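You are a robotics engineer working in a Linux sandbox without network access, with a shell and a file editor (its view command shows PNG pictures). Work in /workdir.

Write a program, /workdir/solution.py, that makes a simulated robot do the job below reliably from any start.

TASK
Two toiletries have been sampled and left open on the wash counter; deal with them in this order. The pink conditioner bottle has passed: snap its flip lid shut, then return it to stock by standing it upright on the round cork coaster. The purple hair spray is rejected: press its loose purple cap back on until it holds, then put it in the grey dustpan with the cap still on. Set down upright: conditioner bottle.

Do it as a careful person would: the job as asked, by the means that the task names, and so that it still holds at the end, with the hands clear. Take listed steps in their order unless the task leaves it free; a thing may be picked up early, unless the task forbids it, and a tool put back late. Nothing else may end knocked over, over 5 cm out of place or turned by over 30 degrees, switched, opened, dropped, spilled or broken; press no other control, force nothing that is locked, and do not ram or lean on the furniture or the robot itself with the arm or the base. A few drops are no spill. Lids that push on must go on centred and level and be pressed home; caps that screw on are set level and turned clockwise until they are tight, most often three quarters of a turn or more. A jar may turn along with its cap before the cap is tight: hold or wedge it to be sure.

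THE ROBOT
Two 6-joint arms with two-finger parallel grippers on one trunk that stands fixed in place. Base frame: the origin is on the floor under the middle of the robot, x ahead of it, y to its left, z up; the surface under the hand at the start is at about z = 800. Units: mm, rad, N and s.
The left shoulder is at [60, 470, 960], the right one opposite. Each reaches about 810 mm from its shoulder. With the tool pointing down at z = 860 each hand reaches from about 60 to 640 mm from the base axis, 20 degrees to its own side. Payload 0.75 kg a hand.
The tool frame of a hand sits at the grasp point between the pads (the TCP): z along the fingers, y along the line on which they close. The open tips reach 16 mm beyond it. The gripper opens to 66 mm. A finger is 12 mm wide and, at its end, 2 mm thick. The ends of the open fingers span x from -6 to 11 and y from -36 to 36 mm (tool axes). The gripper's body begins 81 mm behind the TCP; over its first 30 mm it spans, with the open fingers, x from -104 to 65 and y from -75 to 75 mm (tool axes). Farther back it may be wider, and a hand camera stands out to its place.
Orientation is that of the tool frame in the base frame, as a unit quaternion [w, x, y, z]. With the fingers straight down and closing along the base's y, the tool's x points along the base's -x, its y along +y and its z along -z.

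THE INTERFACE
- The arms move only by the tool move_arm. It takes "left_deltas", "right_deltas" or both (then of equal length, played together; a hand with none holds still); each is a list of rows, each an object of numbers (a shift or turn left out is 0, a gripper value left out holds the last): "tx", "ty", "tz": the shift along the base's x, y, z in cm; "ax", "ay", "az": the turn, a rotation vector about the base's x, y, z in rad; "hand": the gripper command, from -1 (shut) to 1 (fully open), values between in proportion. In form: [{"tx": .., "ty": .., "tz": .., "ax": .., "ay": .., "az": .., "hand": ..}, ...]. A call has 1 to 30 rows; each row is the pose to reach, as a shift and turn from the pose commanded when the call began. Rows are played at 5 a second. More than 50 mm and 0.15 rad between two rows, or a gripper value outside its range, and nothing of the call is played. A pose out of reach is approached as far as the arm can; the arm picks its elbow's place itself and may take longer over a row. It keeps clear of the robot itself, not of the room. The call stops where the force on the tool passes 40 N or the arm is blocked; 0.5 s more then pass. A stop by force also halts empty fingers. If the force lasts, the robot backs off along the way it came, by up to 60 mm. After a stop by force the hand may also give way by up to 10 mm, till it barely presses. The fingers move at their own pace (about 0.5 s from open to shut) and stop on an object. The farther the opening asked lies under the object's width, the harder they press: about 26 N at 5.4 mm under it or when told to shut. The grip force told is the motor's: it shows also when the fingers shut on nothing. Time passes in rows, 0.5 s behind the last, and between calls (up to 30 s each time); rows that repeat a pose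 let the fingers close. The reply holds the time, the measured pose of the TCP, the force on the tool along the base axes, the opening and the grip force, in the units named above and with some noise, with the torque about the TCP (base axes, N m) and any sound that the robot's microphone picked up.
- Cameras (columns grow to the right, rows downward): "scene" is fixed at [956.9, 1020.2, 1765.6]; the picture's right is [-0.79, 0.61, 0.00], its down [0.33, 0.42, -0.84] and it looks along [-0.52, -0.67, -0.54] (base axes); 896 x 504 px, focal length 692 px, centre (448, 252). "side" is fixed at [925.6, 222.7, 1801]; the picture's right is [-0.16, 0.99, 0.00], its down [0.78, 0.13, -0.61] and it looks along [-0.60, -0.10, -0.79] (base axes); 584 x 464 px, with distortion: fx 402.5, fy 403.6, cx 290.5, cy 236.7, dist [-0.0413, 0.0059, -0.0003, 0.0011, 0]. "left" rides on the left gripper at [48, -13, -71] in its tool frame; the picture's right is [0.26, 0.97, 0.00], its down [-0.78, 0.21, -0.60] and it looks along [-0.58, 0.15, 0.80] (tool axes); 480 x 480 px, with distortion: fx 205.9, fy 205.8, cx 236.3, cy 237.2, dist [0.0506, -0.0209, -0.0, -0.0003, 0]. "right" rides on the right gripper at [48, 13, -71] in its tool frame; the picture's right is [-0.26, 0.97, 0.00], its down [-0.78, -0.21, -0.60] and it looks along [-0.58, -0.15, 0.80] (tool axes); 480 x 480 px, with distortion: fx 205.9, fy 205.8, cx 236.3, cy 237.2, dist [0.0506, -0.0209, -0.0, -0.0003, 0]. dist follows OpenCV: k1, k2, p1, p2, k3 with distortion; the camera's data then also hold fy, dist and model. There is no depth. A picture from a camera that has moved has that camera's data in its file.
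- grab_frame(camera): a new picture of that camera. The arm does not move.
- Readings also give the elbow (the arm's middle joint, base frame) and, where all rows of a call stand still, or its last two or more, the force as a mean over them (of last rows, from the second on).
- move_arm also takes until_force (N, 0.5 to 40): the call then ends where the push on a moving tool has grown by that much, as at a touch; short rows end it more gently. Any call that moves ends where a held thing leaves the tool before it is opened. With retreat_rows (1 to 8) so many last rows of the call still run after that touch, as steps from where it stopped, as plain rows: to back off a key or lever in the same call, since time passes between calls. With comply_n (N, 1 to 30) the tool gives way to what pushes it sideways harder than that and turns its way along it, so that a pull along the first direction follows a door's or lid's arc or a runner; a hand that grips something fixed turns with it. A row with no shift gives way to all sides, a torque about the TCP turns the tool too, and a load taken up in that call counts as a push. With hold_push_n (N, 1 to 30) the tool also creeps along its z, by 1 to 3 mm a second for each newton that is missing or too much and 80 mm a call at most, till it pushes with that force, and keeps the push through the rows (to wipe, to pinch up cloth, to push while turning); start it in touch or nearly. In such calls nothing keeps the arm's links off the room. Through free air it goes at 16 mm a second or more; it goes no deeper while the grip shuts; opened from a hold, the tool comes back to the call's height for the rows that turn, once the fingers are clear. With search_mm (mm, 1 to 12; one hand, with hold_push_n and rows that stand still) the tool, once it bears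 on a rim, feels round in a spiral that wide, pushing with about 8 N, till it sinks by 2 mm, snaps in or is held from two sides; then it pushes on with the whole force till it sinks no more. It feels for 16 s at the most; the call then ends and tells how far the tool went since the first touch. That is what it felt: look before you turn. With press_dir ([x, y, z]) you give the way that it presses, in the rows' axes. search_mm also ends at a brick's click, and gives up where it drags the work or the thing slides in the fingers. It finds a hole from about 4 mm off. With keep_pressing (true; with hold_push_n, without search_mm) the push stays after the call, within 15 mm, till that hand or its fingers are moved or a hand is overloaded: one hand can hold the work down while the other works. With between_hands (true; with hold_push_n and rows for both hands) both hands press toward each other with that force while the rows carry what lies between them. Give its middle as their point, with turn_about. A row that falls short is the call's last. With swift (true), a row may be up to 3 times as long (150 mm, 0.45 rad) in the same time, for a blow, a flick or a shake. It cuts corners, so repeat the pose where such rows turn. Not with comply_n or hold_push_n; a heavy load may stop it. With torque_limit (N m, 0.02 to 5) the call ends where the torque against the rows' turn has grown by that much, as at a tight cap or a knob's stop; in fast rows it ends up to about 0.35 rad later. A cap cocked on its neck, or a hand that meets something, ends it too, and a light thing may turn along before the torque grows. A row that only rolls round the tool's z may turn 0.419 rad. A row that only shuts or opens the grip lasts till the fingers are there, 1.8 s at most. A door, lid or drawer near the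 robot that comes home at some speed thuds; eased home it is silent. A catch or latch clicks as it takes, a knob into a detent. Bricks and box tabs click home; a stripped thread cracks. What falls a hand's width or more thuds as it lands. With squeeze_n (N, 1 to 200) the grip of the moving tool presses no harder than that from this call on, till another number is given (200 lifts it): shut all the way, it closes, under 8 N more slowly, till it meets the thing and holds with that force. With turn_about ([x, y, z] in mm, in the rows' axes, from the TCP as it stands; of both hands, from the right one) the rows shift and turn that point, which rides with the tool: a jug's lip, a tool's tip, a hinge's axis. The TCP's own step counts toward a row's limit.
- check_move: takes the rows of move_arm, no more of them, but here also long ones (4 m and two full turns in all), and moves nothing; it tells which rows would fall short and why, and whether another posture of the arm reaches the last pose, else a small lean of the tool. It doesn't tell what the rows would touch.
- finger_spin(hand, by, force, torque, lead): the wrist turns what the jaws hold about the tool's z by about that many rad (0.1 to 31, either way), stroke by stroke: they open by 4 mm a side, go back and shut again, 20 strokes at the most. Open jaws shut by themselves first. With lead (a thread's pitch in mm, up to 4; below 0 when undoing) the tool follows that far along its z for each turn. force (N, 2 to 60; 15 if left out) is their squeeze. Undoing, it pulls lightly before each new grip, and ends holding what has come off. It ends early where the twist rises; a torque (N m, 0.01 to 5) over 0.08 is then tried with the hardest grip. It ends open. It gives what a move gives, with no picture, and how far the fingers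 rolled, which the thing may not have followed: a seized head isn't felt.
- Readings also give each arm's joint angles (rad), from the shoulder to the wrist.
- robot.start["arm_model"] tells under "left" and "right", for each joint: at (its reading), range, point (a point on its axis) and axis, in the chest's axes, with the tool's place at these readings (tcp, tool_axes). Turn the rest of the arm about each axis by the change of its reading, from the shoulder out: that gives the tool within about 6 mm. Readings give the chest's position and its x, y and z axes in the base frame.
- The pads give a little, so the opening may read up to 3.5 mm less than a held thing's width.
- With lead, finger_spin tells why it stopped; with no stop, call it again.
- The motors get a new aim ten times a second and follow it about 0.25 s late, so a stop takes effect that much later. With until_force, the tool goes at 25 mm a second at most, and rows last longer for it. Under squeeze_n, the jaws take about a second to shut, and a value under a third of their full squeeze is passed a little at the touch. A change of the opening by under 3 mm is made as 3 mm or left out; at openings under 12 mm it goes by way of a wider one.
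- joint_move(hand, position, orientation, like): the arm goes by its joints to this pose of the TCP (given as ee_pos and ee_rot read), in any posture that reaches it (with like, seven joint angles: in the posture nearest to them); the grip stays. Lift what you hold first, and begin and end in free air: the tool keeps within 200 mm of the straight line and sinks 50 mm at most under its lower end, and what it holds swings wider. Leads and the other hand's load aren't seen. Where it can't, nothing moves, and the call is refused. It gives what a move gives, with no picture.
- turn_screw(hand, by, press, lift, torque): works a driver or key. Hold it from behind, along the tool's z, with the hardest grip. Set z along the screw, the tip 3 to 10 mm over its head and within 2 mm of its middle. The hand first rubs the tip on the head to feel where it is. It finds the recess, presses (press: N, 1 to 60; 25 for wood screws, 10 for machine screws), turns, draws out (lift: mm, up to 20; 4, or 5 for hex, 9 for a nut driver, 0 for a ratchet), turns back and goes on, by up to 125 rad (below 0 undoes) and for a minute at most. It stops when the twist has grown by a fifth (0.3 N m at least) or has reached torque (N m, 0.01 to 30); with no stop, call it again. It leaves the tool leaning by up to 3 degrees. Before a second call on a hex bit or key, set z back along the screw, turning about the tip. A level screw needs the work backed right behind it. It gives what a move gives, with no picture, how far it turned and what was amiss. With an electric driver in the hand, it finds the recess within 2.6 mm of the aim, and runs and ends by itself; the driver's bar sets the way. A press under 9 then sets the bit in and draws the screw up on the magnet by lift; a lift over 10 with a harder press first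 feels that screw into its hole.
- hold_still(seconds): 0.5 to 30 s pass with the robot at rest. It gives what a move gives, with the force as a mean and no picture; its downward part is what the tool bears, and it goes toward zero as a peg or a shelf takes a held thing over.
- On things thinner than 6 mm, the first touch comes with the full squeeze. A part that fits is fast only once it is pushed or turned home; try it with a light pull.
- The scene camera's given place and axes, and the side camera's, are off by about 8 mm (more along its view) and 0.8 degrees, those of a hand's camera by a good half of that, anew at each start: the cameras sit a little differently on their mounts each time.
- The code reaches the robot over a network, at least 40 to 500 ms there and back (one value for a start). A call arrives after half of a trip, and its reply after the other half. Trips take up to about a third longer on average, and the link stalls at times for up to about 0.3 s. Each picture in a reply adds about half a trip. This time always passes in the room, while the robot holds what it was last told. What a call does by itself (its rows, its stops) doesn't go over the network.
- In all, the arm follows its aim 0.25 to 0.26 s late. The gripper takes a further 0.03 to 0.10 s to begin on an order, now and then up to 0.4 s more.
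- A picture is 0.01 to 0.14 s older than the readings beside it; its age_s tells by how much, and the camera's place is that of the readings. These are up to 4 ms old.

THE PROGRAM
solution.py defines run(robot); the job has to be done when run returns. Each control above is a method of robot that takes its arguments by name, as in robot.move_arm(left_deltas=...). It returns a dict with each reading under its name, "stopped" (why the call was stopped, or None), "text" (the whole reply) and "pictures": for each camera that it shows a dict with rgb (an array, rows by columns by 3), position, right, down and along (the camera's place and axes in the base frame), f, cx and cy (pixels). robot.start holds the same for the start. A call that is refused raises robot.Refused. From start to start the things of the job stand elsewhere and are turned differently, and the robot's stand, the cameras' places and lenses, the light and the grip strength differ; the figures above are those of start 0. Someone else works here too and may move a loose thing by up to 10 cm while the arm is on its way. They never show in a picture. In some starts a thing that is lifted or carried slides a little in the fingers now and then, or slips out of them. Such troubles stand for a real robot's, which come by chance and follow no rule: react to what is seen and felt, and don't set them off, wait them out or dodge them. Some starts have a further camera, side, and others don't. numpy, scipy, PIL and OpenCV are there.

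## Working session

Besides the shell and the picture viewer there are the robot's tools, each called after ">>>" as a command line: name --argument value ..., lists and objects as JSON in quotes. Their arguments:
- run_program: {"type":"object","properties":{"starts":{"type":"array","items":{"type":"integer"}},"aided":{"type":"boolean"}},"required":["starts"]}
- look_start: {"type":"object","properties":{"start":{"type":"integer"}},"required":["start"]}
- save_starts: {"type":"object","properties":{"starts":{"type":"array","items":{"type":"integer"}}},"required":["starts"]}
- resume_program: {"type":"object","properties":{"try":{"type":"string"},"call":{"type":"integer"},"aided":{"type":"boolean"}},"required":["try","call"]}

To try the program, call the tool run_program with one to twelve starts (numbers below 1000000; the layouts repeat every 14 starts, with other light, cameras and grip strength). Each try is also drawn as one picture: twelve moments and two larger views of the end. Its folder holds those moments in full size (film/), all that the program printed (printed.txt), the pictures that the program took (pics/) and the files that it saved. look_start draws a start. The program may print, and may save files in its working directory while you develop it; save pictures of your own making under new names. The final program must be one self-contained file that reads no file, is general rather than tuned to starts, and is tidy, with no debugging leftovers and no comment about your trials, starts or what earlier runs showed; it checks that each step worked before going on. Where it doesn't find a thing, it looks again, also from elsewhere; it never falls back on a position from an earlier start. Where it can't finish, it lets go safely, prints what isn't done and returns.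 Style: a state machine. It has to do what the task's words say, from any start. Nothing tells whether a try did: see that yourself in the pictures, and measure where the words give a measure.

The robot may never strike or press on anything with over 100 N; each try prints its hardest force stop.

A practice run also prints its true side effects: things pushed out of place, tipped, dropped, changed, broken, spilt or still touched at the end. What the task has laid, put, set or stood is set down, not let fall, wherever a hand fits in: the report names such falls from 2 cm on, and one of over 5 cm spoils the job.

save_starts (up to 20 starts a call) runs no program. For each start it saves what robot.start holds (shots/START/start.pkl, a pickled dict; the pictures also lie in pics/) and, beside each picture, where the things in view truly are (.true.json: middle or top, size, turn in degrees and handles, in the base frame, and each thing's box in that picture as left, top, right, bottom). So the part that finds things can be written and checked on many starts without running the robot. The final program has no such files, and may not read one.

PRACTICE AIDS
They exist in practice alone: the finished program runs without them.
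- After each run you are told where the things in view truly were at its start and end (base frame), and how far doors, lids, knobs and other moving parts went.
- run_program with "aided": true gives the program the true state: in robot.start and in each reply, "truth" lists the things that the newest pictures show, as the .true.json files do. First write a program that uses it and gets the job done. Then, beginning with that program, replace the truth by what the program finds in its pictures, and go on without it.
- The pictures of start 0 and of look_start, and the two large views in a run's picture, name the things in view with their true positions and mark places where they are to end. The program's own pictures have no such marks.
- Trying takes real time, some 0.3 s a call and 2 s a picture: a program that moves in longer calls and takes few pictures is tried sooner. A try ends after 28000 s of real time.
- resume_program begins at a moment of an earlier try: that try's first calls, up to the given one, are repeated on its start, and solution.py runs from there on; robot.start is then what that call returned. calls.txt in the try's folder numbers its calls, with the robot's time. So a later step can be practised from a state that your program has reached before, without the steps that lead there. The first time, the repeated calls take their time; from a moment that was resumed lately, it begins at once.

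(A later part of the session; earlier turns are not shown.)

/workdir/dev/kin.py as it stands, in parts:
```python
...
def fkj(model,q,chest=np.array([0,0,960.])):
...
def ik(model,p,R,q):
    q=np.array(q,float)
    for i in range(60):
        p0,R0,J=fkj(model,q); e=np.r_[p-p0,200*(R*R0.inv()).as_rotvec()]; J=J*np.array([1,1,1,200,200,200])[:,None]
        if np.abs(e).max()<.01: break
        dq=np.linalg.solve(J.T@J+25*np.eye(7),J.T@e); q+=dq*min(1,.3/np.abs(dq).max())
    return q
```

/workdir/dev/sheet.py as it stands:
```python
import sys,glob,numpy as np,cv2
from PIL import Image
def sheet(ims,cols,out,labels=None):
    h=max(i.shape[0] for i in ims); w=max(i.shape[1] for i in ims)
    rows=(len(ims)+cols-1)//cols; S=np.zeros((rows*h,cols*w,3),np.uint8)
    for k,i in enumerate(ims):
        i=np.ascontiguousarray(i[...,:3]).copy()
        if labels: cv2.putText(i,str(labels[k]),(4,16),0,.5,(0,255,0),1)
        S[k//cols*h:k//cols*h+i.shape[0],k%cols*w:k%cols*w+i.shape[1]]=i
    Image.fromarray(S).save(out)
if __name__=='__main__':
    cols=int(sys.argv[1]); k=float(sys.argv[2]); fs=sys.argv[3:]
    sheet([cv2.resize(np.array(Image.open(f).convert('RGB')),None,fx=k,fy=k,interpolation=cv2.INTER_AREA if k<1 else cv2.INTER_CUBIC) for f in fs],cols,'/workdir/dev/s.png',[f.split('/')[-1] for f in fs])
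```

>>> run_program --starts '[0,3,8,5]' --aided true

```text
start 0: the program ran to its end; ended at 57 s after 48 calls; force stops 0; side effects: none; picture: runs/005_start0/film.png
truly, at the start (base frame, mm): conditioner bottle flip lid middle [565.0, 70.0, 1012.0], turned to 120.0 degrees (shut 0.0, open 150.0); conditioner bottle middle [530.0, 70.0, 897.0], turned -90.0 degrees; coaster middle [350.0, 120.0, 803.0], turned -90.0 degrees; hair spray can middle [437.0, -367.0, 877.0], turned -88.0 degrees; dustpan top [420.0, -70.0, 805.0], turned -90.0 degrees; lid middle [340.0, -280.0, 821.0], turned -90.0 degrees; dustpan middle [420.0, -32.0, 832.0], turned -90.0 degrees
truly, at the end (base frame, mm): conditioner bottle flip lid middle [565.0, 70.0, 1012.0], turned to 120.0 degrees (shut 0.0, open 150.0); conditioner bottle middle [530.0, 70.0, 897.0], turned -90.0 degrees; coaster middle [350.0, 120.0, 803.0], turned -90.0 degrees; hair spray can middle [437.0, -367.0, 877.0], turned -88.0 degrees; dustpan top [420.0, -70.0, 805.0], turned -90.0 degrees; dustpan middle [420.0, -32.0, 832.0], turned -90.0 degrees; lid middle [340.0, -280.0, 821.0], turned -90.0 degrees; hairbrush middle [626.0, 213.0, 820.0], turned -42.0 degrees; top left vanity drawer middle [500.0, 60.0, 678.0], slid to 0.0 (shut 0.0, open 465.0)
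truly, parts that move: conditioner bottle flip lid turns from 0 (shut) to 150 (open) degrees: 120 at the start, 120 to 120 on the way, 120 at the end; top left vanity drawer slides from 0 (shut) to 465 (open) mm: 0 at the start, 0 to 0 on the way, 0 at the end

start 3: the program ran to its end; ended at 56 s after 48 calls; force stops 0; side effects: none; picture: runs/005_start3/film.png
truly, at the start (base frame, mm): conditioner bottle flip lid middle [515.0, 70.0, 1012.0], turned to 120.0 degrees (shut 0.0, open 150.0); conditioner bottle middle [480.0, 70.0, 897.0], turned -90.0 degrees; coaster middle [300.0, 120.0, 803.0], turned -90.0 degrees; hair spray can middle [417.0, -340.0, 877.0], turned 152.0 degrees; dustpan top [370.0, -70.0, 805.0], turned -90.0 degrees; lid middle [290.0, -280.0, 821.0], turned -90.0 degrees; dustpan middle [370.0, -32.0, 832.0], turned -90.0 degrees
truly, at the end (base frame, mm): conditioner bottle flip lid middle [515.0, 70.0, 1012.0], turned to 120.0 degrees (shut 0.0, open 150.0); conditioner bottle middle [480.0, 70.0, 897.0], turned -90.0 degrees; coaster middle [300.0, 120.0, 803.0], turned -90.0 degrees; hair spray can middle [417.0, -340.0, 877.0], turned 152.0 degrees; dustpan top [370.0, -70.0, 805.0], turned -90.0 degrees; dustpan middle [370.0, -32.0, 832.0], turned -90.0 degrees; hairbrush middle [576.0, 213.0, 820.0], turned -42.0 degrees; lid middle [290.0, -280.0, 821.0], turned -90.0 degrees; top left vanity drawer middle [450.0, 60.0, 678.0], slid to 0.0 (shut 0.0, open 465.0); towel middle [597.0, -414.0, 841.0], its own corners [[509.0, -227.0, 809.0], [469.0, -588.0, 809.0], [706.0, -595.0, 834.0], [706.0, -231.0, 832.0]], 45% lying open
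truly, parts that move: conditioner bottle flip lid turns from 0 (shut) to 150 (open) degrees: 120 at the start, 120 to 120 on the way, 120 at the end; top left vanity drawer slides from 0 (shut) to 465 (open) mm: 0 at the start, 0 to 0 on the way, 0 at the end; pop-up plug slides from 0 (shut) to 11 (open) mm: -0 at the start, -0 to -0 on the way, -0 at the end

start 8: the program ran to its end; ended at 73 s after 48 calls; force stops 0; side effects: none; picture: runs/005_start8/film.png
truly, at the start (base frame, mm): conditioner bottle flip lid middle [515.0, 70.0, 1012.0], turned to 120.0 degrees (shut 0.0, open 150.0); conditioner bottle middle [480.0, 70.0, 897.0], turned -90.0 degrees; coaster middle [300.0, 120.0, 803.0], turned -90.0 degrees; hair spray can middle [414.0, -394.0, 877.0], turned 173.0 degrees; dustpan top [370.0, -70.0, 805.0], turned -90.0 degrees; lid middle [290.0, -280.0, 821.0], turned -90.0 degrees; dustpan middle [370.0, -32.0, 832.0], turned -90.0 degrees
truly, at the end (base frame, mm): conditioner bottle flip lid middle [515.0, 70.0, 1012.0], turned to 120.0 degrees (shut 0.0, open 150.0); conditioner bottle middle [480.0, 70.0, 897.0], turned -90.0 degrees; coaster middle [300.0, 120.0, 803.0], turned -90.0 degrees; hair spray can middle [414.0, -394.0, 877.0], turned 173.0 degrees; dustpan top [370.0, -70.0, 805.0], turned -90.0 degrees; dustpan middle [370.0, -32.0, 832.0], turned -90.0 degrees; lid middle [290.0, -280.0, 821.0], turned -90.0 degrees; hairbrush middle [576.0, 213.0, 820.0], turned -42.0 degrees; towel middle [597.0, -414.0, 841.0], its own corners [[509.0, -227.0, 809.0], [469.0, -588.0, 809.0], [706.0, -595.0, 834.0], [706.0, -231.0, 832.0]], 45% lying open
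truly, parts that move: conditioner bottle flip lid turns from 0 (shut) to 150 (open) degrees: 120 at the start, 120 to 120 on the way, 120 at the end

start 5: the program ran to its end; ended at 68 s after 48 calls; force stops 0; side effects: none; picture: runs/005_start5/film.png
truly, at the start (base frame, mm): conditioner bottle flip lid middle [565.0, 70.0, 1012.0], turned to 120.0 degrees (shut 0.0, open 150.0); conditioner bottle middle [530.0, 70.0, 897.0], turned -90.0 degrees; coaster middle [350.0, 120.0, 803.0], turned -90.0 degrees; hair spray can middle [422.0, -358.0, 877.0], turned -20.0 degrees; dustpan top [420.0, -70.0, 805.0], turned -90.0 degrees; lid middle [340.0, -280.0, 821.0], turned -90.0 degrees; dustpan middle [420.0, -32.0, 832.0], turned -90.0 degrees
truly, at the end (base frame, mm): conditioner bottle flip lid middle [565.0, 70.0, 1012.0], turned to 120.0 degrees (shut 0.0, open 150.0); conditioner bottle middle [530.0, 70.0, 897.0], turned -90.0 degrees; coaster middle [350.0, 120.0, 803.0], turned -90.0 degrees; hair spray can middle [422.0, -358.0, 877.0], turned -20.0 degrees; dustpan top [420.0, -70.0, 805.0], turned -90.0 degrees; dustpan middle [420.0, -32.0, 832.0], turned -90.0 degrees; lid middle [340.0, -280.0, 821.0], turned -90.0 degrees; hairbrush middle [626.0, 213.0, 820.0], turned -42.0 degrees; top left vanity drawer middle [500.0, 60.0, 678.0], slid to 0.0 (shut 0.0, open 465.0); towel middle [647.0, -414.0, 841.0], its own corners [[559.0, -227.0, 809.0], [519.0, -588.0, 809.0], [756.0, -595.0, 834.0], [756.0, -231.0, 832.0]], 45% lying open
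truly, parts that move: conditioner bottle flip lid turns from 0 (shut) to 150 (open) degrees: 120 at the start, 120 to 120 on the way, 120 at the end; top left vanity drawer slides from 0 (shut) to 465 (open) mm: 0 at the start, 0 to 0 on the way, 0 at the end
```

```bash
cd /workdir; cat > dev/a2.py <<'E'
import pickle,sys; sys.path.insert(0,'/workdir/dev')
from kin import *; from bot import rot
import cv2; from sheet import sheet
ix=[0,1,3,4,5,6]
def data(run,h):
    L=pickle.load(open(run+'/log.pkl','rb')); S=L[0][2]
    m=S['arm_model'][h]; pc=np.array(S[h+'_ee_pos']); Rc=rot(S,h); ql=np.array(m['at']); out=[]
    for i,(n,k,r,s) in enumerate(L):
        if n!='move_arm' or h+'_deltas' not in k: continue
        row=k[h+'_deltas'][-1]; g=lambda a:np.array([row.get(x,0) for x in a])
        pc=pc+10*g(('tx','ty','tz')); Rc=Rot.from_rotvec(g(('ax','ay','az')))*Rc
        q=np.array(r[h+'_joint angles']); q=ik(m,np.array(r[h+'_ee_pos']),rot(r,h),q); qn=ik(m,pc,Rc,q)
        p,R,J=fkj(m,q)
        out.append(dict(q=q,dq=q-ql,lag=qn-q,F=np.array(r[h+'_force']),M=np.array(r[h+'_moment']),J=J,p=p,qc=qn)); ql=q
    return out
if __name__=='__main__':
  ims=[];lab=[]
  for h in('left','right'):
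    for j in ix:
        im=np.full((300,300,3),255,np.uint8); cv2.line(im,(150,0),(150,300),(200,200,200)); 
        for y in range(-60,61,20): cv2.line(im,(0,int(150-y*2.4)),(300,int(150-y*2.4)),(200,200,200) if y else (0,0,0))
        for s,col in zip((0,3,8,5),((255,0,0),(0,160,0),(0,0,255),(200,120,0))):
            for k,d in enumerate(data(f'runs/005_start{s}',h)):
                c=(int(150+np.clip(d['dq'][j]*1000,-140,140)),int(150-d['lag'][j]*2400))
                cv2.drawMarker(im,c,col,[cv2.MARKER_CROSS,cv2.MARKER_SQUARE,cv2.MARKER_TRIANGLE_UP][k//15],6)
        ims.append(im); lab.append(f'{h} {j}')
  sheet(ims,6,'dev/s.png',lab)
E
python3 dev/a2.py
```

```text
(no output)
```

View /workdir/dev/s.png

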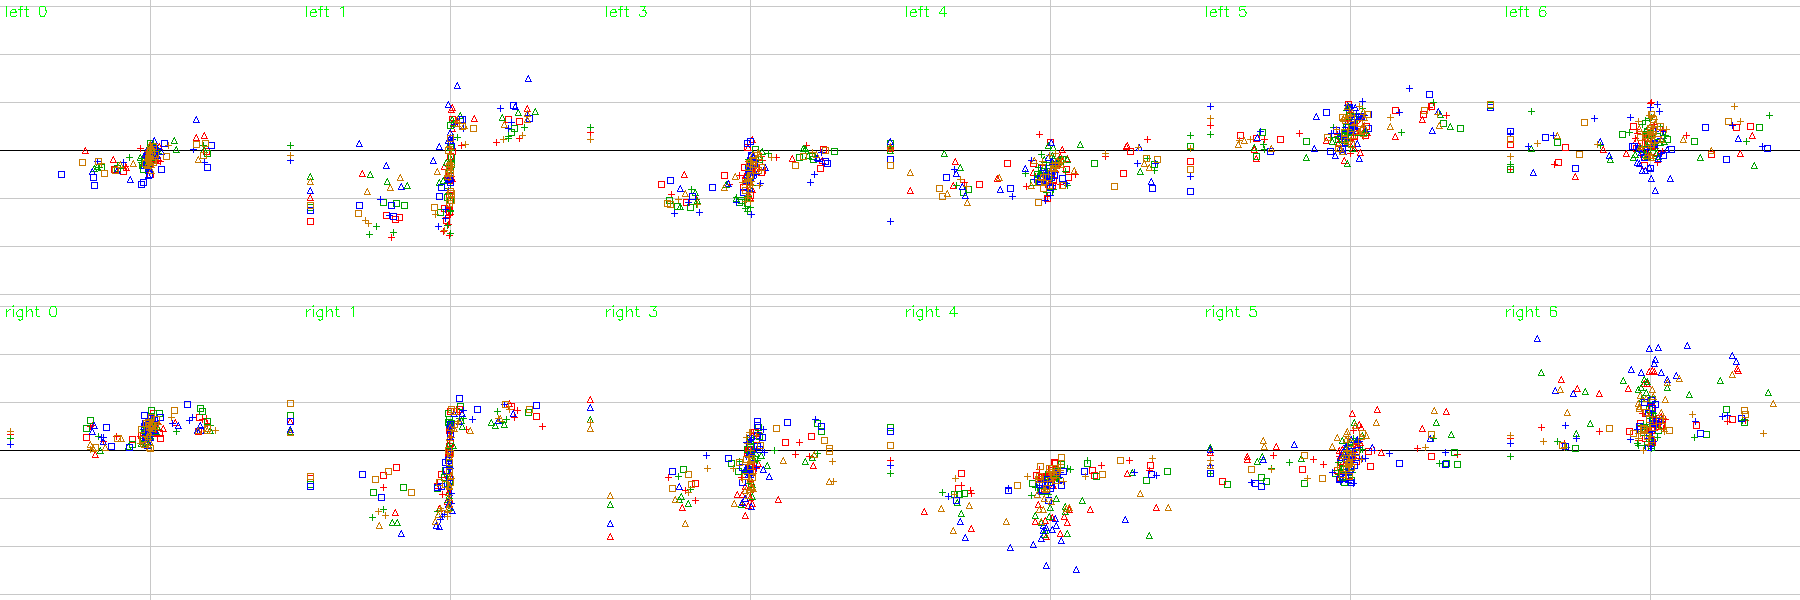

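```bash
cd /workdir; cat > dev/a3.py <<'E'
import sys; sys.path.insert(0,'/workdir/dev')
from a2 import *
np.set_printoptions(precision=2,suppress=True,linewidth=200)
rows=[]
runs=[(f'runs/005_start{s}',h) for s in(0,3,8,5) for h in('left','right')]+[('runs/004_start0','left'),('runs/003_start0','right')]
D=[data(*r) for r in runs]
def feats(q):
    # horizontal reach of elbow, wrist, tcp from shoulder
    e=59.6*np.cos(q[1])+300*np.sin(q[1]); w=300*np.sin(q[1]+q[3])
    t=200*(np.sin(q[1]+q[3])*np.cos(q[5])+np.cos(q[1]+q[3])*np.sin(q[5])*np.cos(q[4]))
    return np.array([e,w,t])/300
for j in ix:
    A=[];y=[];info=[]
    for r,ds in enumerate(D):
        for k,d in enumerate(ds):
            if abs(d['dq'][j])<.008 or (r<8 and k%15==0) : continue
            s=np.sign(d['dq'][j]); f=feats(d['q']); 
            off=np.zeros((len(D),6)); off[r]=np.linalg.pinv(d['J'])[j]*np.array([1,1,1,1/200,1/200,1/200])*1000
            A.append(np.r_[1,f,s,s*f,off.ravel()]); y.append(d['lag'][j]*1000); info.append((r,k,d['dq'][j]))
    A=np.array(A);y=np.array(y); reg=np.r_[np.ones(8)*.05,np.ones(A.shape[1]-8)*.7]
    x=np.linalg.solve(A.T@A+np.diag(reg**2),A.T@y); res=y-A@x
    info=np.array(info); s=np.sign(info[:,2])
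    print(j,len(y),'bias',x[:4],'band',x[4:8],'rms',res.std().round(2),'small moves',np.mean((res*s)[abs(info[:,2])<.025]).round(2),'per-run band',np.array([np.mean((res*s)[info[:,0]==r]) for r in range(len(D))]))
for r in (0,1):
  for d in D[r][:30]: print(np.round(d['dq'][[0,1,3]]*1000),np.round(d['lag'][[0,1,3]]*1000),(d['J'].T@np.r_[d['F']/1000,d['M']])[[0,1,3]],feats(d['q']))
E
python3 dev/a3.py
```

```text
0 130 bias [-18.46   0.16  20.11 -11.19] band [ 2.17 -2.25  1.65  0.03] rms 2.88 small moves -0.46 per-run band [-1.45 -0.21 -0.13 -0.29  0.97  0.1  -0.32  0.61  0.12  0.35]
1 163 bias [ 12.64 -25.47 -17.72   3.85] band [8.15 9.85 7.98 3.07] rms 2.89 small moves -0.47 per-run band [ 0.32 -1.55 -0.37  0.64 -0.17  1.96 -0.72  0.26  0.58 -1.73]
3 174 bias [-55.82  -9.35  52.56   2.15] band [13.94  0.93 -6.97  1.43] rms 3.36 small moves -1.49 per-run band [-0.99 -0.04  1.64  0.41 -0.74 -1.56 -0.12 -0.14  0.61 -0.62]
4 221 bias [-26.38  -6.22  20.94  -0.61] band [10.71  0.59 -7.38 -3.56] rms 4.17 small moves -1.46 per-run band [-0.49 -0.23 -0.49  0.68 -0.28 -0.72  1.61  0.07  0.74 -3.69]
5 199 bias [ 14.01  11.99 -14.47   9.5 ] band [-7.37 -2.09 11.94  1.6 ] rms 3.39 small moves -1.17 per-run band [-0.51 -0.48  0.09  0.02  0.3   0.14  0.24  0.89 -0.47 -0.22]
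6 206 bias [-6.27 12.16 -8.57 10.42] band [ 21.3    4.75 -19.63  -5.45] rms 4.18 small moves -1.04 per-run band [ 0.27 -0.36 -0.5   0.1  -1.32  0.06  0.59  0.82  0.8  -0.51]
[858. 399.  -1.] [ -2.   7. -18.] [ 1.48 -1.22  2.66] [0.34 0.98 0.45]
[-25.  -7.  26.] [ -7. -34.  -3.] [-1.76  2.47 -2.53] [0.34 0.98 0.47]
[-3.  1. 11.] [ -7. -27.  -3.] [-1.19  1.41 -2.56] [0.34 0.98 0.48]
[ -3.  46. -79.] [ -6.   3. -19.] [ 2.13 -0.34  3.7 ] [0.38 0.99 0.47]
[ 5.  2. -2.] [ -3. -11.  -5.] [-1.24 -0.38 -1.62] [0.38 0.99 0.47]
[  1. -58.  56.] [ -3. -36.   2.] [-2.    2.2  -2.72] [0.33 0.99 0.43]
[-2. -2. 13.] [ -3. -25.  -4.] [-1.58  0.88 -2.86] [0.33 0.98 0.43]
[  1.  -2. -53.] [ -1. -31. -21.] [-0.38  3.7   2.7 ] [0.32 0.99 0.48]
[ 0. -0. -2.] [ -5. -27. -16.] [0.05 3.72 3.3 ] [0.32 0.99 0.49]
[  2.   0. -20.] [ -2. -27. -14.] [0.35 3.27 3.14] [0.32 0.99 0.49]
[ 10.  -0. -10.] [ -5. -24. -11.] [0.22 3.07 3.11] [0.32 1.   0.49]
[-7. -1.  0.] [ -6. -24.  -8.] [-1.12  2.02 -0.39] [0.32 1.   0.45]
[-1. -0. -1.] [ -1. -36.  -9.] [-1.74  3.65  0.25] [0.32 1.   0.45]
[-2. 69. 15.] [-0.  5. -9.] [ 0.68 -1.83  0.09] [0.39 0.98 0.43]
[-9. 11.  1.] [  1.   2. -14.] [ 1.27 -1.37  0.87] [0.4  0.98 0.42]
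[ -27. -243.  451.] [ -9. -30.   1.] [-2.28  2.88 -1.91] [0.16 0.92 0.35]
[-35. -54. -25.] [ -8. -29. -11.] [-0.41  3.63  2.58] [0.11 0.95 0.33]
[-1. -0. -2.] [ -1. -26.   1.] [-2.47  2.68 -0.93] [0.11 0.95 0.32]
[-2. -6. 73.] [ -3. -24.   0.] [-2.3   2.7  -1.96] [0.1  0.93 0.33]
[3. 0. 2.] [  1. -13.  -9.] [-0.76  1.43  0.54] [0.1  0.93 0.32]
[57. 69.  7.] [-1. 12. -8.] [-0.17 -2.2  -1.57] [0.17 0.9  0.37]
[-2.  0. 11.] [-5. -3. -9.] [-0.93  0.01 -2.01] [0.17 0.89 0.37]
[ -4. -64. -89.] [ -4. -27. -14.] [-0.36  3.92  2.87] [0.11 0.95 0.34]
[-1. -3. -7.] [ -5. -29. -16.] [-0.21  3.98  2.94] [0.1  0.95 0.34]
[ 5. 59. 70.] [-4. 13. -8.] [-0.04 -2.1  -1.88] [0.16 0.91 0.36]
[1. 2. 0.] [-10.  13. -19.] [ 1.79 -1.61  0.98] [0.17 0.9  0.36]
[  8.   4. -63.] [ -5.  11. -22.] [ 1.92 -1.57  2.05] [0.17 0.93 0.34]
[-1.  2. -5.] [-6. -1. -7.] [-0.37 -1.04 -1.39] [0.17 0.93 0.34]
[  0. -50.  -1.] [ -5. -28. -12.] [-2.03  3.05 -0.02] [0.12 0.95 0.39]
[-2. -1.  2.] [ -5. -19.  -8.] [-1.39  1.33 -1.96] [0.12 0.95 0.38]
[-559.   67.  293.] [ 6. 17. -4.] [ 0.39 -2.44 -2.26] [0.31 1.   0.01]
[-34.  -7.  45.] [  6. -18.  -2.] [-0.38 -0.09 -5.03] [0.31 1.   0.01]
[  1. -12.   1.] [ 12. -16. -14.] [-0.28  2.58  1.05] [0.29 1.   0.01]
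[ 58.  64. -65.] [ 11.  14. -17.] [-0.19  1.45  5.23] [ 0.36  1.   -0.04]
[ 1. -1.  1.] [ 13.   4. -17.] [-0.44  1.34  3.32] [ 0.36  1.   -0.03]
[-46.   1.  50.] [4. 9. 3.] [ 0.41 -1.68 -2.51] [ 0.36  1.   -0.08]
[-10.  -0.   6.] [ 6.  4. -8.] [-0.03 -0.91 -2.13] [ 0.36  1.   -0.09]
[ 56. -67. -54.] [ 13. -16. -21.] [-0.27  2.82  2.19] [ 0.29  1.   -0.  ]
[  1. -13.  -8.] [ 12. -14. -23.] [0.08 2.91 2.13] [0.28 0.99 0.02]
[-58.  -0.  59.] [10. 10. -3.] [ 0.19 -1.97 -2.79] [0.28 1.   0.03]
[-0. -0.  5.] [9. 8. 1.] [-0.17 -1.91 -2.99] [0.28 1.   0.02]
[ 52.   1. -82.] [ 13.   7. -12.] [-0.06  1.87  5.63] [0.28 0.99 0.09]
[ 8.  0. -8.] [ 11.   6. -12.] [-0.15  1.3   3.76] [0.28 0.99 0.09]
[-60.  92.   3.] [10. 10.  7.] [-0.12 -1.74 -1.79] [ 0.37  1.   -0.04]
[ 6. 16.  9.] [11.  8.  7.] [-0.27 -2.31 -2.32] [ 0.38  1.   -0.05]
[ 332. -393.  460.] [ 12. -12.   8.] [-0.04 -0.42 -4.4 ] [-0.01  1.   -0.01]
[-18. -53.  35.] [ 4. -7.  3.] [-0.05 -0.37 -4.35] [-0.06  1.    0.03]
[-1. -1.  2.] [8. 8. 0.] [-0.27 -0.43 -1.88] [-0.06  1.    0.04]
[ 48.  61. -55.] [  8.  18. -14.] [-0.35  0.94  4.77] [0.   1.   0.03]
[ 9.  7. -3.] [ 7. 16. -1.] [-0.22 -0.93 -0.3 ] [0.01 1.   0.03]
[-64. -67.  -1.] [  5. -11.  -7.] [0.03 1.77 1.14] [-0.06  1.    0.02]
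[-9. -8. -0.] [  6. -10.   0.] [ 0.25  1.07 -0.89] [-0.07  1.    0.02]
[11. -0. 61.] [5. 1. 6.] [ 0.01 -0.34 -3.24] [-0.07  1.   -0.03]
[-2. -0.  1.] [ 7. -1. -1.] [ 0.08  0.26 -1.95] [-0.07  1.   -0.03]
[ 1. -0.  7.] [10. -2.  4.] [-0.2  -0.34 -3.65] [-0.07  1.   -0.03]
[ 5. -1.  2.] [ 9. -3. -6.] [-0.16  1.   -0.39] [-0.07  1.   -0.02]
[50. 86. -1.] [14. 14. -0.] [-0.41  0.16  2.68] [ 0.02  0.99 -0.09]
[3. 0. 4.] [15.  3.  7.] [ 0.18 -0.79 -3.27] [ 0.02  0.99 -0.1 ]
[3. 0. 3.] [ 7. 16. -9.] [0.19 0.81 3.96] [ 0.02  0.99 -0.1 ]
[-6.  9.  0.] [ 4. 17. -6.] [0.12 0.41 2.93] [ 0.03  0.99 -0.1 ]
```

```bash
cd /workdir; cat > dev/motion.py <<'E'
import numpy as np, pickle
from scipy.spatial.transform import Rotation as Rot
np.set_printoptions(precision=1,suppress=True,linewidth=160)
UP=np.array([0.,0,1])
def unit(v): return np.asarray(v,float)/np.linalg.norm(v)
def heading(a): return np.array([np.cos(a),np.sin(a),0])
def turn(v): return Rot.from_rotvec(v).as_matrix()
def rotvec(R): return Rot.from_matrix(R).as_rotvec()
def frame(z,x):
    z=unit(z); x=unit(x-np.dot(x,z)*z); return np.column_stack([x,np.cross(z,x),z])
def tool(yaw,pitch,roll=0):
    return Rot.from_euler('ZYZ',[yaw,180-pitch,roll],degrees=True).as_matrix()
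class Link:
    def __init__(s,robot):
        s.robot=robot; s.r=robot.start; s.log=[('start',{},robot.start,robot.start)]; s.T={}; s.n=0; s.upd(robot.start); s.quiet=False
    def upd(s,r):
        for t in r.get('truth') or []: s.T[t['name']+('_top' if 'top' in t else '')]=t
    def c(s,n): return np.array(s.T[n].get('centre',s.T[n].get('top')))
    def call(s,name,**k):
        r=getattr(s.robot,name)(**k); s.n+=1
        if 'clock' in r: s.r=r
        s.upd(r); s.log.append((name,k,r,s.r))
        if 'clock' in r:
            extra=[l for l in r['text'].split('\n') if not l.startswith(('left_','right_','chest','clock','left joints','right joints'))]
            if extra: print('   TEXT',extra)
        return r
    def pic(s,*cams):
        for c in cams:
            s.call('grab_frame',camera=c); print(s.n,'pic',c)
    def show(s,*names):
        print('      ',*[{k:v for k,v in s.T[n].items() if k in('centre','tilt','yaw','now')} for n in names])
    def save(s): pickle.dump(s.log,open('log.pkl','wb'))
UPPER,BEND,FORE,HAND=305.9,0.196,300.,200.
class Arm:
    def __init__(s,link,side):
        s.link,s.side=link,side
        s.shoulder=np.array([60,470 if side=='left' else -470,960.])
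        s.lag=s.band(s.joints(s.pos,s.rot)).mean(0)
    @property
    def pos(s): return np.array(s.link.r[s.side+'_ee_pos'])
    @property
    def rot(s):
        w,x,y,z=s.link.r[s.side+'_ee_rot']; return Rot.from_quat([x,y,z,w]).as_matrix()
    def joints(s,p,R):
        w=p-HAND*R[:,2]-s.shoulder; d=min(np.linalg.norm(w),UPPER+FORE-.5)
        rise=np.arctan2(np.hypot(w[0],w[1]),w[2])
        return np.array([np.arctan2(w[1],w[0]),rise-np.arccos((UPPER**2+d*d-FORE**2)/(2*UPPER*d)),np.arccos((d*d-UPPER**2-FORE**2)/(2*UPPER*FORE))])
    def band(s,q):
        e,w=np.sin(q[1]),np.sin(q[1]+q[2])
        return np.array([[-3.5,-(17+42*e*(e>0)+15*e*(e<0))*(.4+.6*w),-7-10*w],[3.5,12-5*e,0]])/1000
    def shifted(s,p,R,lag):
        q=s.joints(p,R); out=heading(q[0]); across=np.cross(UP,out)
        elbow=s.shoulder+UPPER*(np.sin(q[1])*out+np.cos(q[1])*UP)
        for centre,axis,a in((elbow,across,lag[2]),(s.shoulder,across,lag[1]),(s.shoulder,UP,lag[0])):
            T=turn(axis*a); p,R=centre+T@(p-centre),T@R
        return p,R
    def follow(s,path,hand=None,**opt):
        p,R=s.pos,s.rot; p0,R0=s.shifted(p,R,s.lag); q0=q=s.joints(p,R); lag=s.lag; rows=[]; run=np.zeros(3); anchor=q
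        path=[(p,R)]+list(path); Q=[s.joints(*x) for x in path]
        way=np.zeros(3)
        for k,(pk,Rk) in enumerate(path):
            step=Q[min(k+1,len(path)-1)]-Q[k]
            run=np.where(step*run<0,step,run+step)
            way=np.where(np.abs(run)>.0015,np.sign(run),way)
            lo,hi=s.band(Q[k]); lag=np.where(way>0,hi,np.where(way<0,lo,np.clip(lag,lo,hi)))
            pc,Rc=s.shifted(pk,Rk,lag)
            rows.append(dict(zip(('tx','ty','tz','ax','ay','az'),map(float,np.r_[(pc-p0)/10,rotvec(Rc@R0.T)]))))
        if hand is not None: rows[0]['hand']=hand
        r=s.link.call('move_arm',**{s.side+'_deltas':rows},**opt)
        q=s.joints(s.pos,s.rot); lo,hi=s.band(q)
        seen=lag+Q[-1]-q
        slid=(np.abs(run)>.004)&(np.abs(q-q0)>.003)
        s.lag=np.clip(np.where(slid,(seen+2*lag)/3,seen),lo-.002,hi+.002)
        if not s.link.quiet: print(s.link.n,s.side,'moved',s.pos-p,'err',s.pos-path[-1][0],np.degrees(rotvec(s.rot@path[-1][1].T)),'F',r[s.side+'_force'],'op',r[s.side+'_opening'],r[s.side+'_gripper_force'],r['stopped'] or '',opt or '')
        return r
    def go(s,p,R=None,step=24,**opt):
        p0,R0=s.pos,s.rot; R=R0 if R is None else R; w=rotvec(R@R0.T); d=p-p0
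        n=int(min(29,max(1,np.ceil(np.linalg.norm(d)/step),np.ceil(np.linalg.norm(w)/.09))))
        return s.follow([(p0+d*t,turn(w*t)@R0) for t in np.arange(1,n+1)/n],**opt)
    def grip(s,mm,rows=4,**opt):
        r=s.link.call('move_arm',**{s.side+'_deltas':[{'hand':float(mm/33-1)}]*rows},**opt)
        print(s.link.n,s.side,'grip',mm,'op',r[s.side+'_opening'],r[s.side+'_gripper_force'],opt or '')
        return r
E
cat > solution.py <<'E'
import sys; sys.path.insert(0,'/workdir/dev')
from motion import *
def run(robot):
    b=Link(robot)
    try: main(b)
    finally: b.save()
def main(b):
    B,Ld='conditioner bottle','conditioner bottle flip lid'
    bot=b.c(B); L=Arm(b,'left'); a=np.array([1.,0,0]); s=np.array([0,1.,0])
    hinge=np.array([bot[0]+21,bot[1],996.])
    def fork(th,y0,r=27):
        th=np.radians(th); d=-np.cos(th)*a+np.sin(th)*UP; n=np.sin(th)*a+np.cos(th)*UP
        return hinge+r*d+4.3*n+y0*s, frame(-s,-d)
    L.go(bot+[-60,160,223],tool(-60,50))
    L.go(bot+[0,100,125],tool(-80,65)); b.pic('left')
    L.go(*fork(120,60),hand=-.1); L.go(*fork(120,60)); b.pic('left')
    L.go(*fork(120,30),step=8); b.pic('left')
    L.go(*fork(120,6),step=8); b.pic('left'); b.show(B,Ld)
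    L.grip(0,squeeze_n=3); b.pic('left');b.show(B,Ld)
    for th in (105,90,75,60,50):
        L.go(*fork(th,6)); b.show(B,Ld); b.pic('left')
    L.grip(16); b.show(B,Ld); b.pic('left')
    L.go(*fork(50,45),step=8); b.show(B,Ld); b.pic('left')
E
```

```text
(no output)
```

>>> run_program --starts '[0]' --aided true

```text
start 0: the program ran to its end; ended at 27 s after 26 calls; force stops 0; side effects: none; picture: runs/006_start0/film.png
truly, at the start (base frame, mm): conditioner bottle flip lid middle [565.0, 70.0, 1012.0], turned to 120.0 degrees (shut 0.0, open 150.0); conditioner bottle middle [530.0, 70.0, 897.0], turned -90.0 degrees; coaster middle [350.0, 120.0, 803.0], turned -90.0 degrees; hair spray can middle [437.0, -367.0, 877.0], turned -88.0 degrees; dustpan top [420.0, -70.0, 805.0], turned -90.0 degrees; lid middle [340.0, -280.0, 821.0], turned -90.0 degrees; dustpan middle [420.0, -32.0, 832.0], turned -90.0 degrees
truly, at the end (base frame, mm): conditioner bottle flip lid middle [551.0, 70.0, 1016.0], turned to 61.7 degrees (shut 0.0, open 150.0); conditioner bottle middle [533.0, 69.0, 898.0], turned -87.0 degrees; coaster middle [350.0, 120.0, 803.0], turned -90.0 degrees; hair spray can middle [437.0, -367.0, 877.0], turned -88.0 degrees; dustpan top [420.0, -70.0, 805.0], turned -90.0 degrees; hairbrush middle [626.0, 213.0, 820.0], turned -42.0 degrees; dustpan middle [420.0, -32.0, 832.0], turned -90.0 degrees; top left vanity drawer middle [500.0, 60.0, 678.0], slid to 0.0 (shut 0.0, open 465.0); lid middle [340.0, -280.0, 821.0], turned -90.0 degrees
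truly, parts that move: conditioner bottle flip lid turns from 0 (shut) to 150 (open) degrees: 120 at the start, 47.4 to 124 on the way, 61.7 at the end; top left vanity drawer slides from 0 (shut) to 465 (open) mm: 0 at the start, 0 to 0 on the way, 0 at the end
1 left moved [ 185.1 -389.9  -14.4] err [-0.4 -0.9 -2.2] [0.7 0.7 0.2] F [-12.1, 5.0, -3.8] op 66.0 0.0  
2 left moved [ 60.5 -59.4 -99.3] err [ 0.1 -0.3 -3.5] [-0.3 -0.1  0.1] F [-15.2, 3.4, -0.5] op 66.0 0.0  
3 pic left
4 left moved [ 36.8 -41.6  -5. ] err [-1.3 -1.9 -3.7] [ 0.2 -0.   0.2] F [-18.1, 5.2, 1.6] op 30.0 0.1  
5 left moved [1.2 1.6 2.5] err [-0.1 -0.3 -1.2] [-0.2  0.2 -0. ] F [-17.5, 4.2, 1.8] op 30.0 0.1  
6 pic left
7 left moved [ -1.9 -31.4   0.7] err [-2.  -1.7 -0.5] [-0.1  0.2 -0.6] F [-19.2, 8.0, 1.6] op 30.0 0.0  
8 pic left
9 left moved [  0.5 -23.2  -0.6] err [-1.5 -0.9 -1.1] [ 0.   0.1 -0.2] F [-21.1, 9.3, 1.8] op 30.0 0.1  
10 pic left
       {'centre': [530.0, 70.0, 897.0], 'yaw': -90.0, 'tilt': 0} {'centre': [565.0, 70.0, 1012.0], 'now': 120.0}
11 left grip 0 op 9.6 10.1 {'squeeze_n': 3}
12 pic left
       {'centre': [530.0, 70.0, 897.0], 'yaw': -90.0, 'tilt': 0} {'centre': [566.0, 70.0, 1011.0], 'now': 124.0}
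13 left moved [-6.7  0.8  6.2] err [-0.6 -0.5  2. ] [ 0.   0.1 -0.2] F [23.4, -9.6, -6.6] op 9.6 9.7  
       {'centre': [532.0, 70.0, 898.0], 'yaw': -90.0, 'tilt': 1} {'centre': [565.0, 70.0, 1014.0], 'now': 107.2}
14 pic left
15 left moved [-5.8  0.2  3. ] err [ 0.4 -0.3  3. ] [-0.  -0.5 -0.2] F [23.1, -9.1, -5.3] op 9.6 9.3  
       {'centre': [535.0, 70.0, 898.0], 'yaw': -89.0, 'tilt': 3} {'centre': [565.0, 71.0, 1016.0], 'now': 90.0}
16 pic left
17 left moved [-7.2  0.2 -0.4] err [ 0.3 -0.1  2.4] [ 0.  -0.3 -0.2] F [21.6, -8.7, -4.0] op 9.6 9.4  
       {'centre': [537.0, 70.0, 898.0], 'yaw': -89.0, 'tilt': 4} {'centre': [564.0, 71.0, 1016.0], 'now': 73.9}
18 pic left
19 left moved [-7.   0.4 -3.3] err [0.3 0.3 0.8] [-0.2 -0.3 -0.1] F [20.9, -7.6, -4.7] op 9.6 9.6  
       {'centre': [539.0, 70.0, 898.0], 'yaw': -88.0, 'tilt': 5} {'centre': [563.0, 72.0, 1015.0], 'now': 57.5}
20 pic left
21 left moved [-4.7  0.4 -3.3] err [-0.1  0.7 -0.4] [-0.1  0.2 -0.1] F [20.7, -8.5, -5.3] op 9.6 9.4  
       {'centre': [540.0, 70.0, 898.0], 'yaw': -87.0, 'tilt': 6} {'centre': [561.0, 72.0, 1014.0], 'now': 47.5}
22 pic left
23 left grip 16 op 15.6 0.1 
       {'centre': [538.0, 69.0, 898.0], 'yaw': -87.0, 'tilt': 4} {'centre': [557.0, 70.0, 1014.0], 'now': 50.1}
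24 pic left
25 left moved [ 4.3 40.5 -0.9] err [ 3.1  2.3 -1.2] [-0.   0.5  0.5] F [19.0, -7.4, -5.2] op 15.6 0.0  
       {'centre': [527.0, 69.0, 898.0], 'yaw': -87.0, 'tilt': 2} {'centre': [538.0, 70.0, 1017.0], 'now': 61.7}
26 pic left
```

```bash
cd /workdir; python3 dev/sheet.py 4 0.9 runs/006_start0/pics/0{0[1-9],1?,2?}_left.png
```

```text
(no output)
```

View /workdir/dev/s.png

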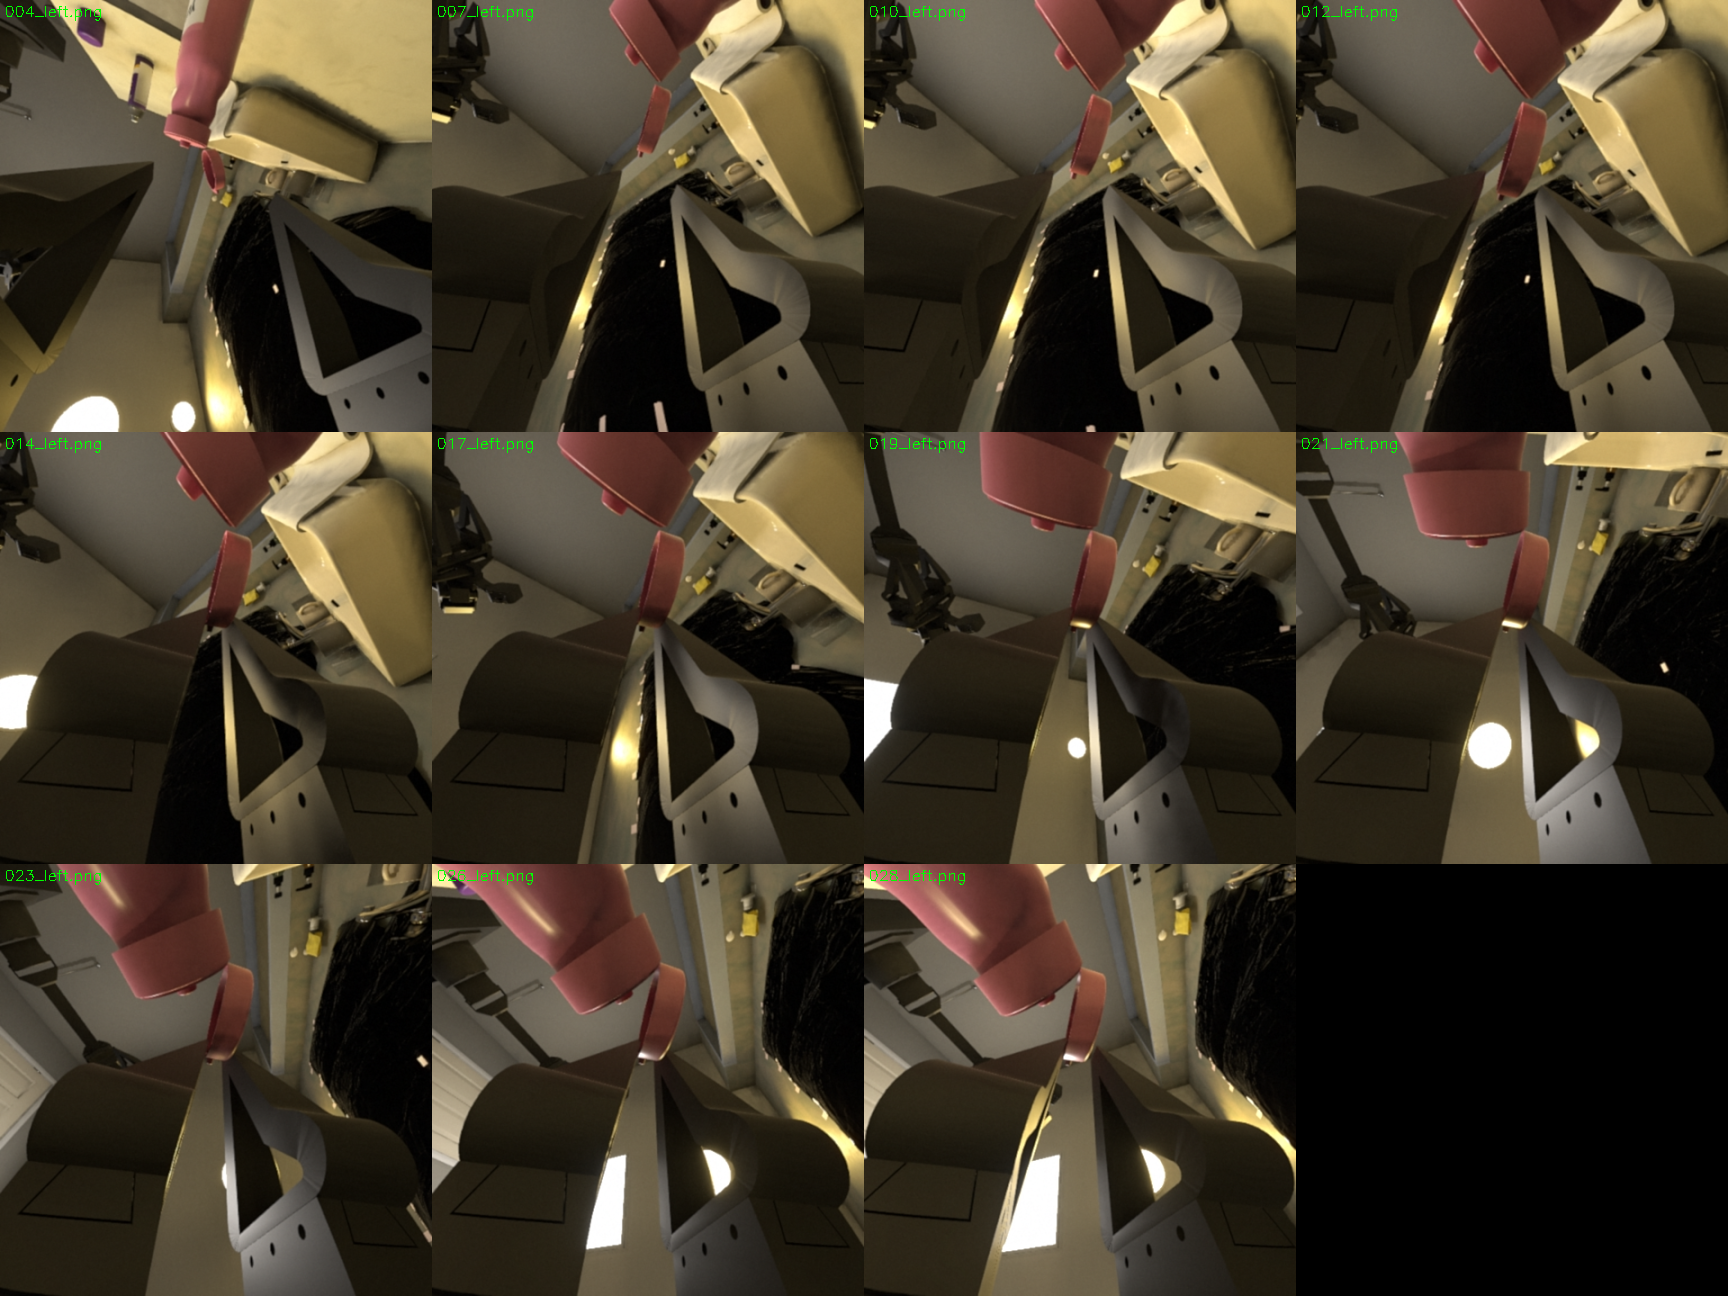

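```bash
cd /workdir; cat > solution.py <<'E'
import sys; sys.path.insert(0,'/workdir/dev')
from motion import *
def run(robot):
    b=Link(robot)
    try: main(b)
    finally: b.save()
def main(b):
    B,Ld='conditioner bottle','conditioner bottle flip lid'
    b.call('hold_still',seconds=3); b.pic('scene'); b.show(B,Ld)
    bot=b.c(B); L=Arm(b,'left')
    P=lambda dx,dy,z: np.array([bot[0]+dx,bot[1]+dy,z])
    R=tool(-80,65)
    L.go(P(0,70,1040),R,hand=-1,squeeze_n=200); b.pic('left')
    L.go(P(8,12,1050),R); b.pic('left')
    for dx,z in((6,1035),(0,1025),(-6,1015),(-6,1008)):
        L.go(P(dx,12,z),R,step=6); b.pic('left'); b.show(B,Ld)
    for f in (4,8,12,16,20):
        r=b.call('move_arm',left_deltas=[{}]*10,hold_push_n=f,press_dir=[0,0,-1]); print(b.n,f,L.pos,r['left_force'],r['stopped']); b.show(B,Ld); b.pic('left')
        if b.T[Ld]['now']<1: break
    L.go(L.pos+[0,0,30],step=10); b.show(B,Ld); b.pic('left')
    L.go(P(0,80,1030),R,hand=1); b.show(B,Ld); b.pic('left')
    R=tool(-90,60)
    L.go(P(0,80,980),R); b.pic('left')
    L.go(P(0,0,930),R); b.pic('left'); b.show(B)
    L.grip(0); b.show(B); b.pic('left')
    L.go(P(0,0,1020),R); b.show(B); b.pic('left','scene')
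    co=b.c('coaster')
    L.go(np.r_[co[:2],1020],R); b.show(B); b.pic('left')
    L.go(np.r_[co[:2],950],R); b.show(B); b.pic('left')
    for z in(942,936,930,924): L.go(np.r_[co[:2],z],R); b.show(B)
    L.grip(66); b.show(B)
    L.go(L.pos-80*R[:,2]); b.show(B,Ld); b.pic('left')
E
```

```text
(no output)
```

>>> resume_program --try "006_start0" --call 25 --aided true

```text
start 0: the program ran to its end; ended at 65 s after 40 calls; force stops 0; side effects: none; picture: runs/007_start0/film.png
truly, at the start (base frame, mm): conditioner bottle flip lid middle [565.0, 70.0, 1012.0], turned to 120.0 degrees (shut 0.0, open 150.0); conditioner bottle middle [530.0, 70.0, 897.0], turned -90.0 degrees; coaster middle [350.0, 120.0, 803.0], turned -90.0 degrees; hair spray can middle [437.0, -367.0, 877.0], turned -88.0 degrees; dustpan top [420.0, -70.0, 805.0], turned -90.0 degrees; lid middle [340.0, -280.0, 821.0], turned -90.0 degrees; dustpan middle [420.0, -32.0, 832.0], turned -90.0 degrees
truly, at the end (base frame, mm): conditioner bottle flip lid middle [358.0, 118.0, 1006.0], turned to -0.0 degrees (shut 0.0, open 150.0); conditioner bottle middle [358.0, 118.0, 903.0], turned -85.0 degrees; coaster middle [350.0, 120.0, 803.0], turned -90.0 degrees; hair spray can middle [437.0, -367.0, 877.0], turned -88.0 degrees; dustpan top [420.0, -70.0, 805.0], turned -90.0 degrees; dustpan middle [420.0, -32.0, 832.0], turned -90.0 degrees; hairbrush middle [626.0, 213.0, 820.0], turned -42.0 degrees; top left vanity drawer middle [500.0, 60.0, 678.0], slid to 0.0 (shut 0.0, open 465.0); lid middle [340.0, -280.0, 821.0], turned -90.0 degrees
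truly, parts that move: conditioner bottle flip lid turns from 0 (shut) to 150 (open) degrees: 120 at the start, -0 to 124 on the way, -0 at the end; top left vanity drawer slides from 0 (shut) to 465 (open) mm: 0 at the start, 0 to 0 on the way, 0 at the end; second left vanity drawer slides from 0 (shut) to 465 (open) mm: 0 at the start, 0 to 0 on the way, 0 at the end
'tilt': 0} {'centre': [530.0, 69.0, 1000.0], 'now': -0.0}
16 pic left
17 left moved [ 0.2  0.1 29.1] err [ 0.2  0.1 -0.9] [ 0.3 -0.6  0.1] F [1.7, -1.0, -8.6] op 0.0 20.8  
       {'centre': [530.0, 69.0, 897.0], 'yaw': -87.0, 'tilt': 0} {'centre': [530.0, 69.0, 1000.0], 'now': -0.0}
18 pic left
19 left moved [  6.8  70.2 -12. ] err [ 0.8  1.2 -1.8] [0.4 0.3 0.1] F [18.7, -6.8, -1.8] op 66.0 0.0  
       {'centre': [530.0, 69.0, 897.0], 'yaw': -87.0, 'tilt': 0} {'centre': [530.0, 69.0, 1000.0], 'now': -0.0}
20 pic left
21 left moved [  0.2   0.  -49.7] err [ 1.   1.2 -1.5] [-0.2  0.5  0.3] F [-18.0, 3.5, 0.1] op 66.0 0.1  
22 pic left
23 left moved [ -5.8 -81.3 -52.1] err [-4.8 -0.1 -3.6] [ 0.4 -0.  -0.8] F [-16.5, 8.9, 1.7] op 66.0 0.0  
24 pic left
       {'centre': [530.0, 69.0, 897.0], 'yaw': -87.0, 'tilt': 0}
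25 left grip 0 op 43.2 25.1 
       {'centre': [534.0, 69.0, 898.0], 'yaw': -87.0, 'tilt': 1}
26 pic left
27 left moved [ 5.   4.1 91.4] err [ 1.9  2.1 -1.9] [0.6 0.3 0. ] F [1.9, -2.7, -10.8] op 43.2 25.7  
       {'centre': [536.0, 74.0, 988.0], 'yaw': -87.0, 'tilt': 2}
28 pic left
29 pic scene
30 left moved [-182.6   48.5    0.1] err [-0.7 -0.4 -1.8] [ 0.2  0.1 -0.3] F [14.4, -7.8, -5.1] op 43.2 26.1  
       {'centre': [355.0, 119.0, 988.0], 'yaw': -87.0, 'tilt': 2}
31 pic left
32 left moved [ -0.5   0.3 -63.7] err [-1.2 -0.1  4.5] [-0.1  0.1 -0.2] F [1.1, 0.7, 2.7] op 43.2 25.5  
       {'centre': [357.0, 119.0, 925.0], 'yaw': -86.0, 'tilt': 1}
33 pic left
34 left moved [  0.3   0.1 -12.9] err [-0.9  0.  -0.4] [-0.1  0.2 -0.3] F [1.2, -0.1, 3.4] op 43.2 26.2  
       {'centre': [358.0, 119.0, 912.0], 'yaw': -86.0, 'tilt': 1}
35 left moved [ 1.8  0.1 -7. ] err [ 0.9  0.1 -1.4] [-0.3 -0.1  0.5] F [1.8, 0.8, 2.2] op 43.2 25.8  
       {'centre': [361.0, 119.0, 905.0], 'yaw': -85.0, 'tilt': 1}
36 left moved [-1.3  0.  -1.7] err [-0.4  0.1  2.9] [-0.3 -0.4  0.1] F [-3.1, 1.0, 4.4] op 43.2 25.7  
       {'centre': [360.0, 119.0, 903.0], 'yaw': -85.0, 'tilt': 1}
37 left moved [ 0.5 -0.8 -0.5] err [ 0.1 -0.7  8.4] [-0.7 -0.3  0.3] F [-5.1, 4.9, 10.9] op 43.2 26.5  
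       {'centre': [360.0, 119.0, 903.0], 'yaw': -85.0, 'tilt': 1}
38 left grip 66 op 66.0 0.0 
       {'centre': [358.0, 118.0, 903.0], 'yaw': -85.0, 'tilt': 0}
39 left moved [ 2.6 67.8 40.7] err [ 2.6 -1.5  0.7] [ 0.1 -0.2  0.5] F [12.8, -6.5, -5.7] op 66.0 0.0  
       {'centre': [358.0, 118.0, 903.0], 'yaw': -85.0, 'tilt': 0} {'centre': [358.0, 118.0, 1006.0], 'now': -0.0}
40 pic left
```

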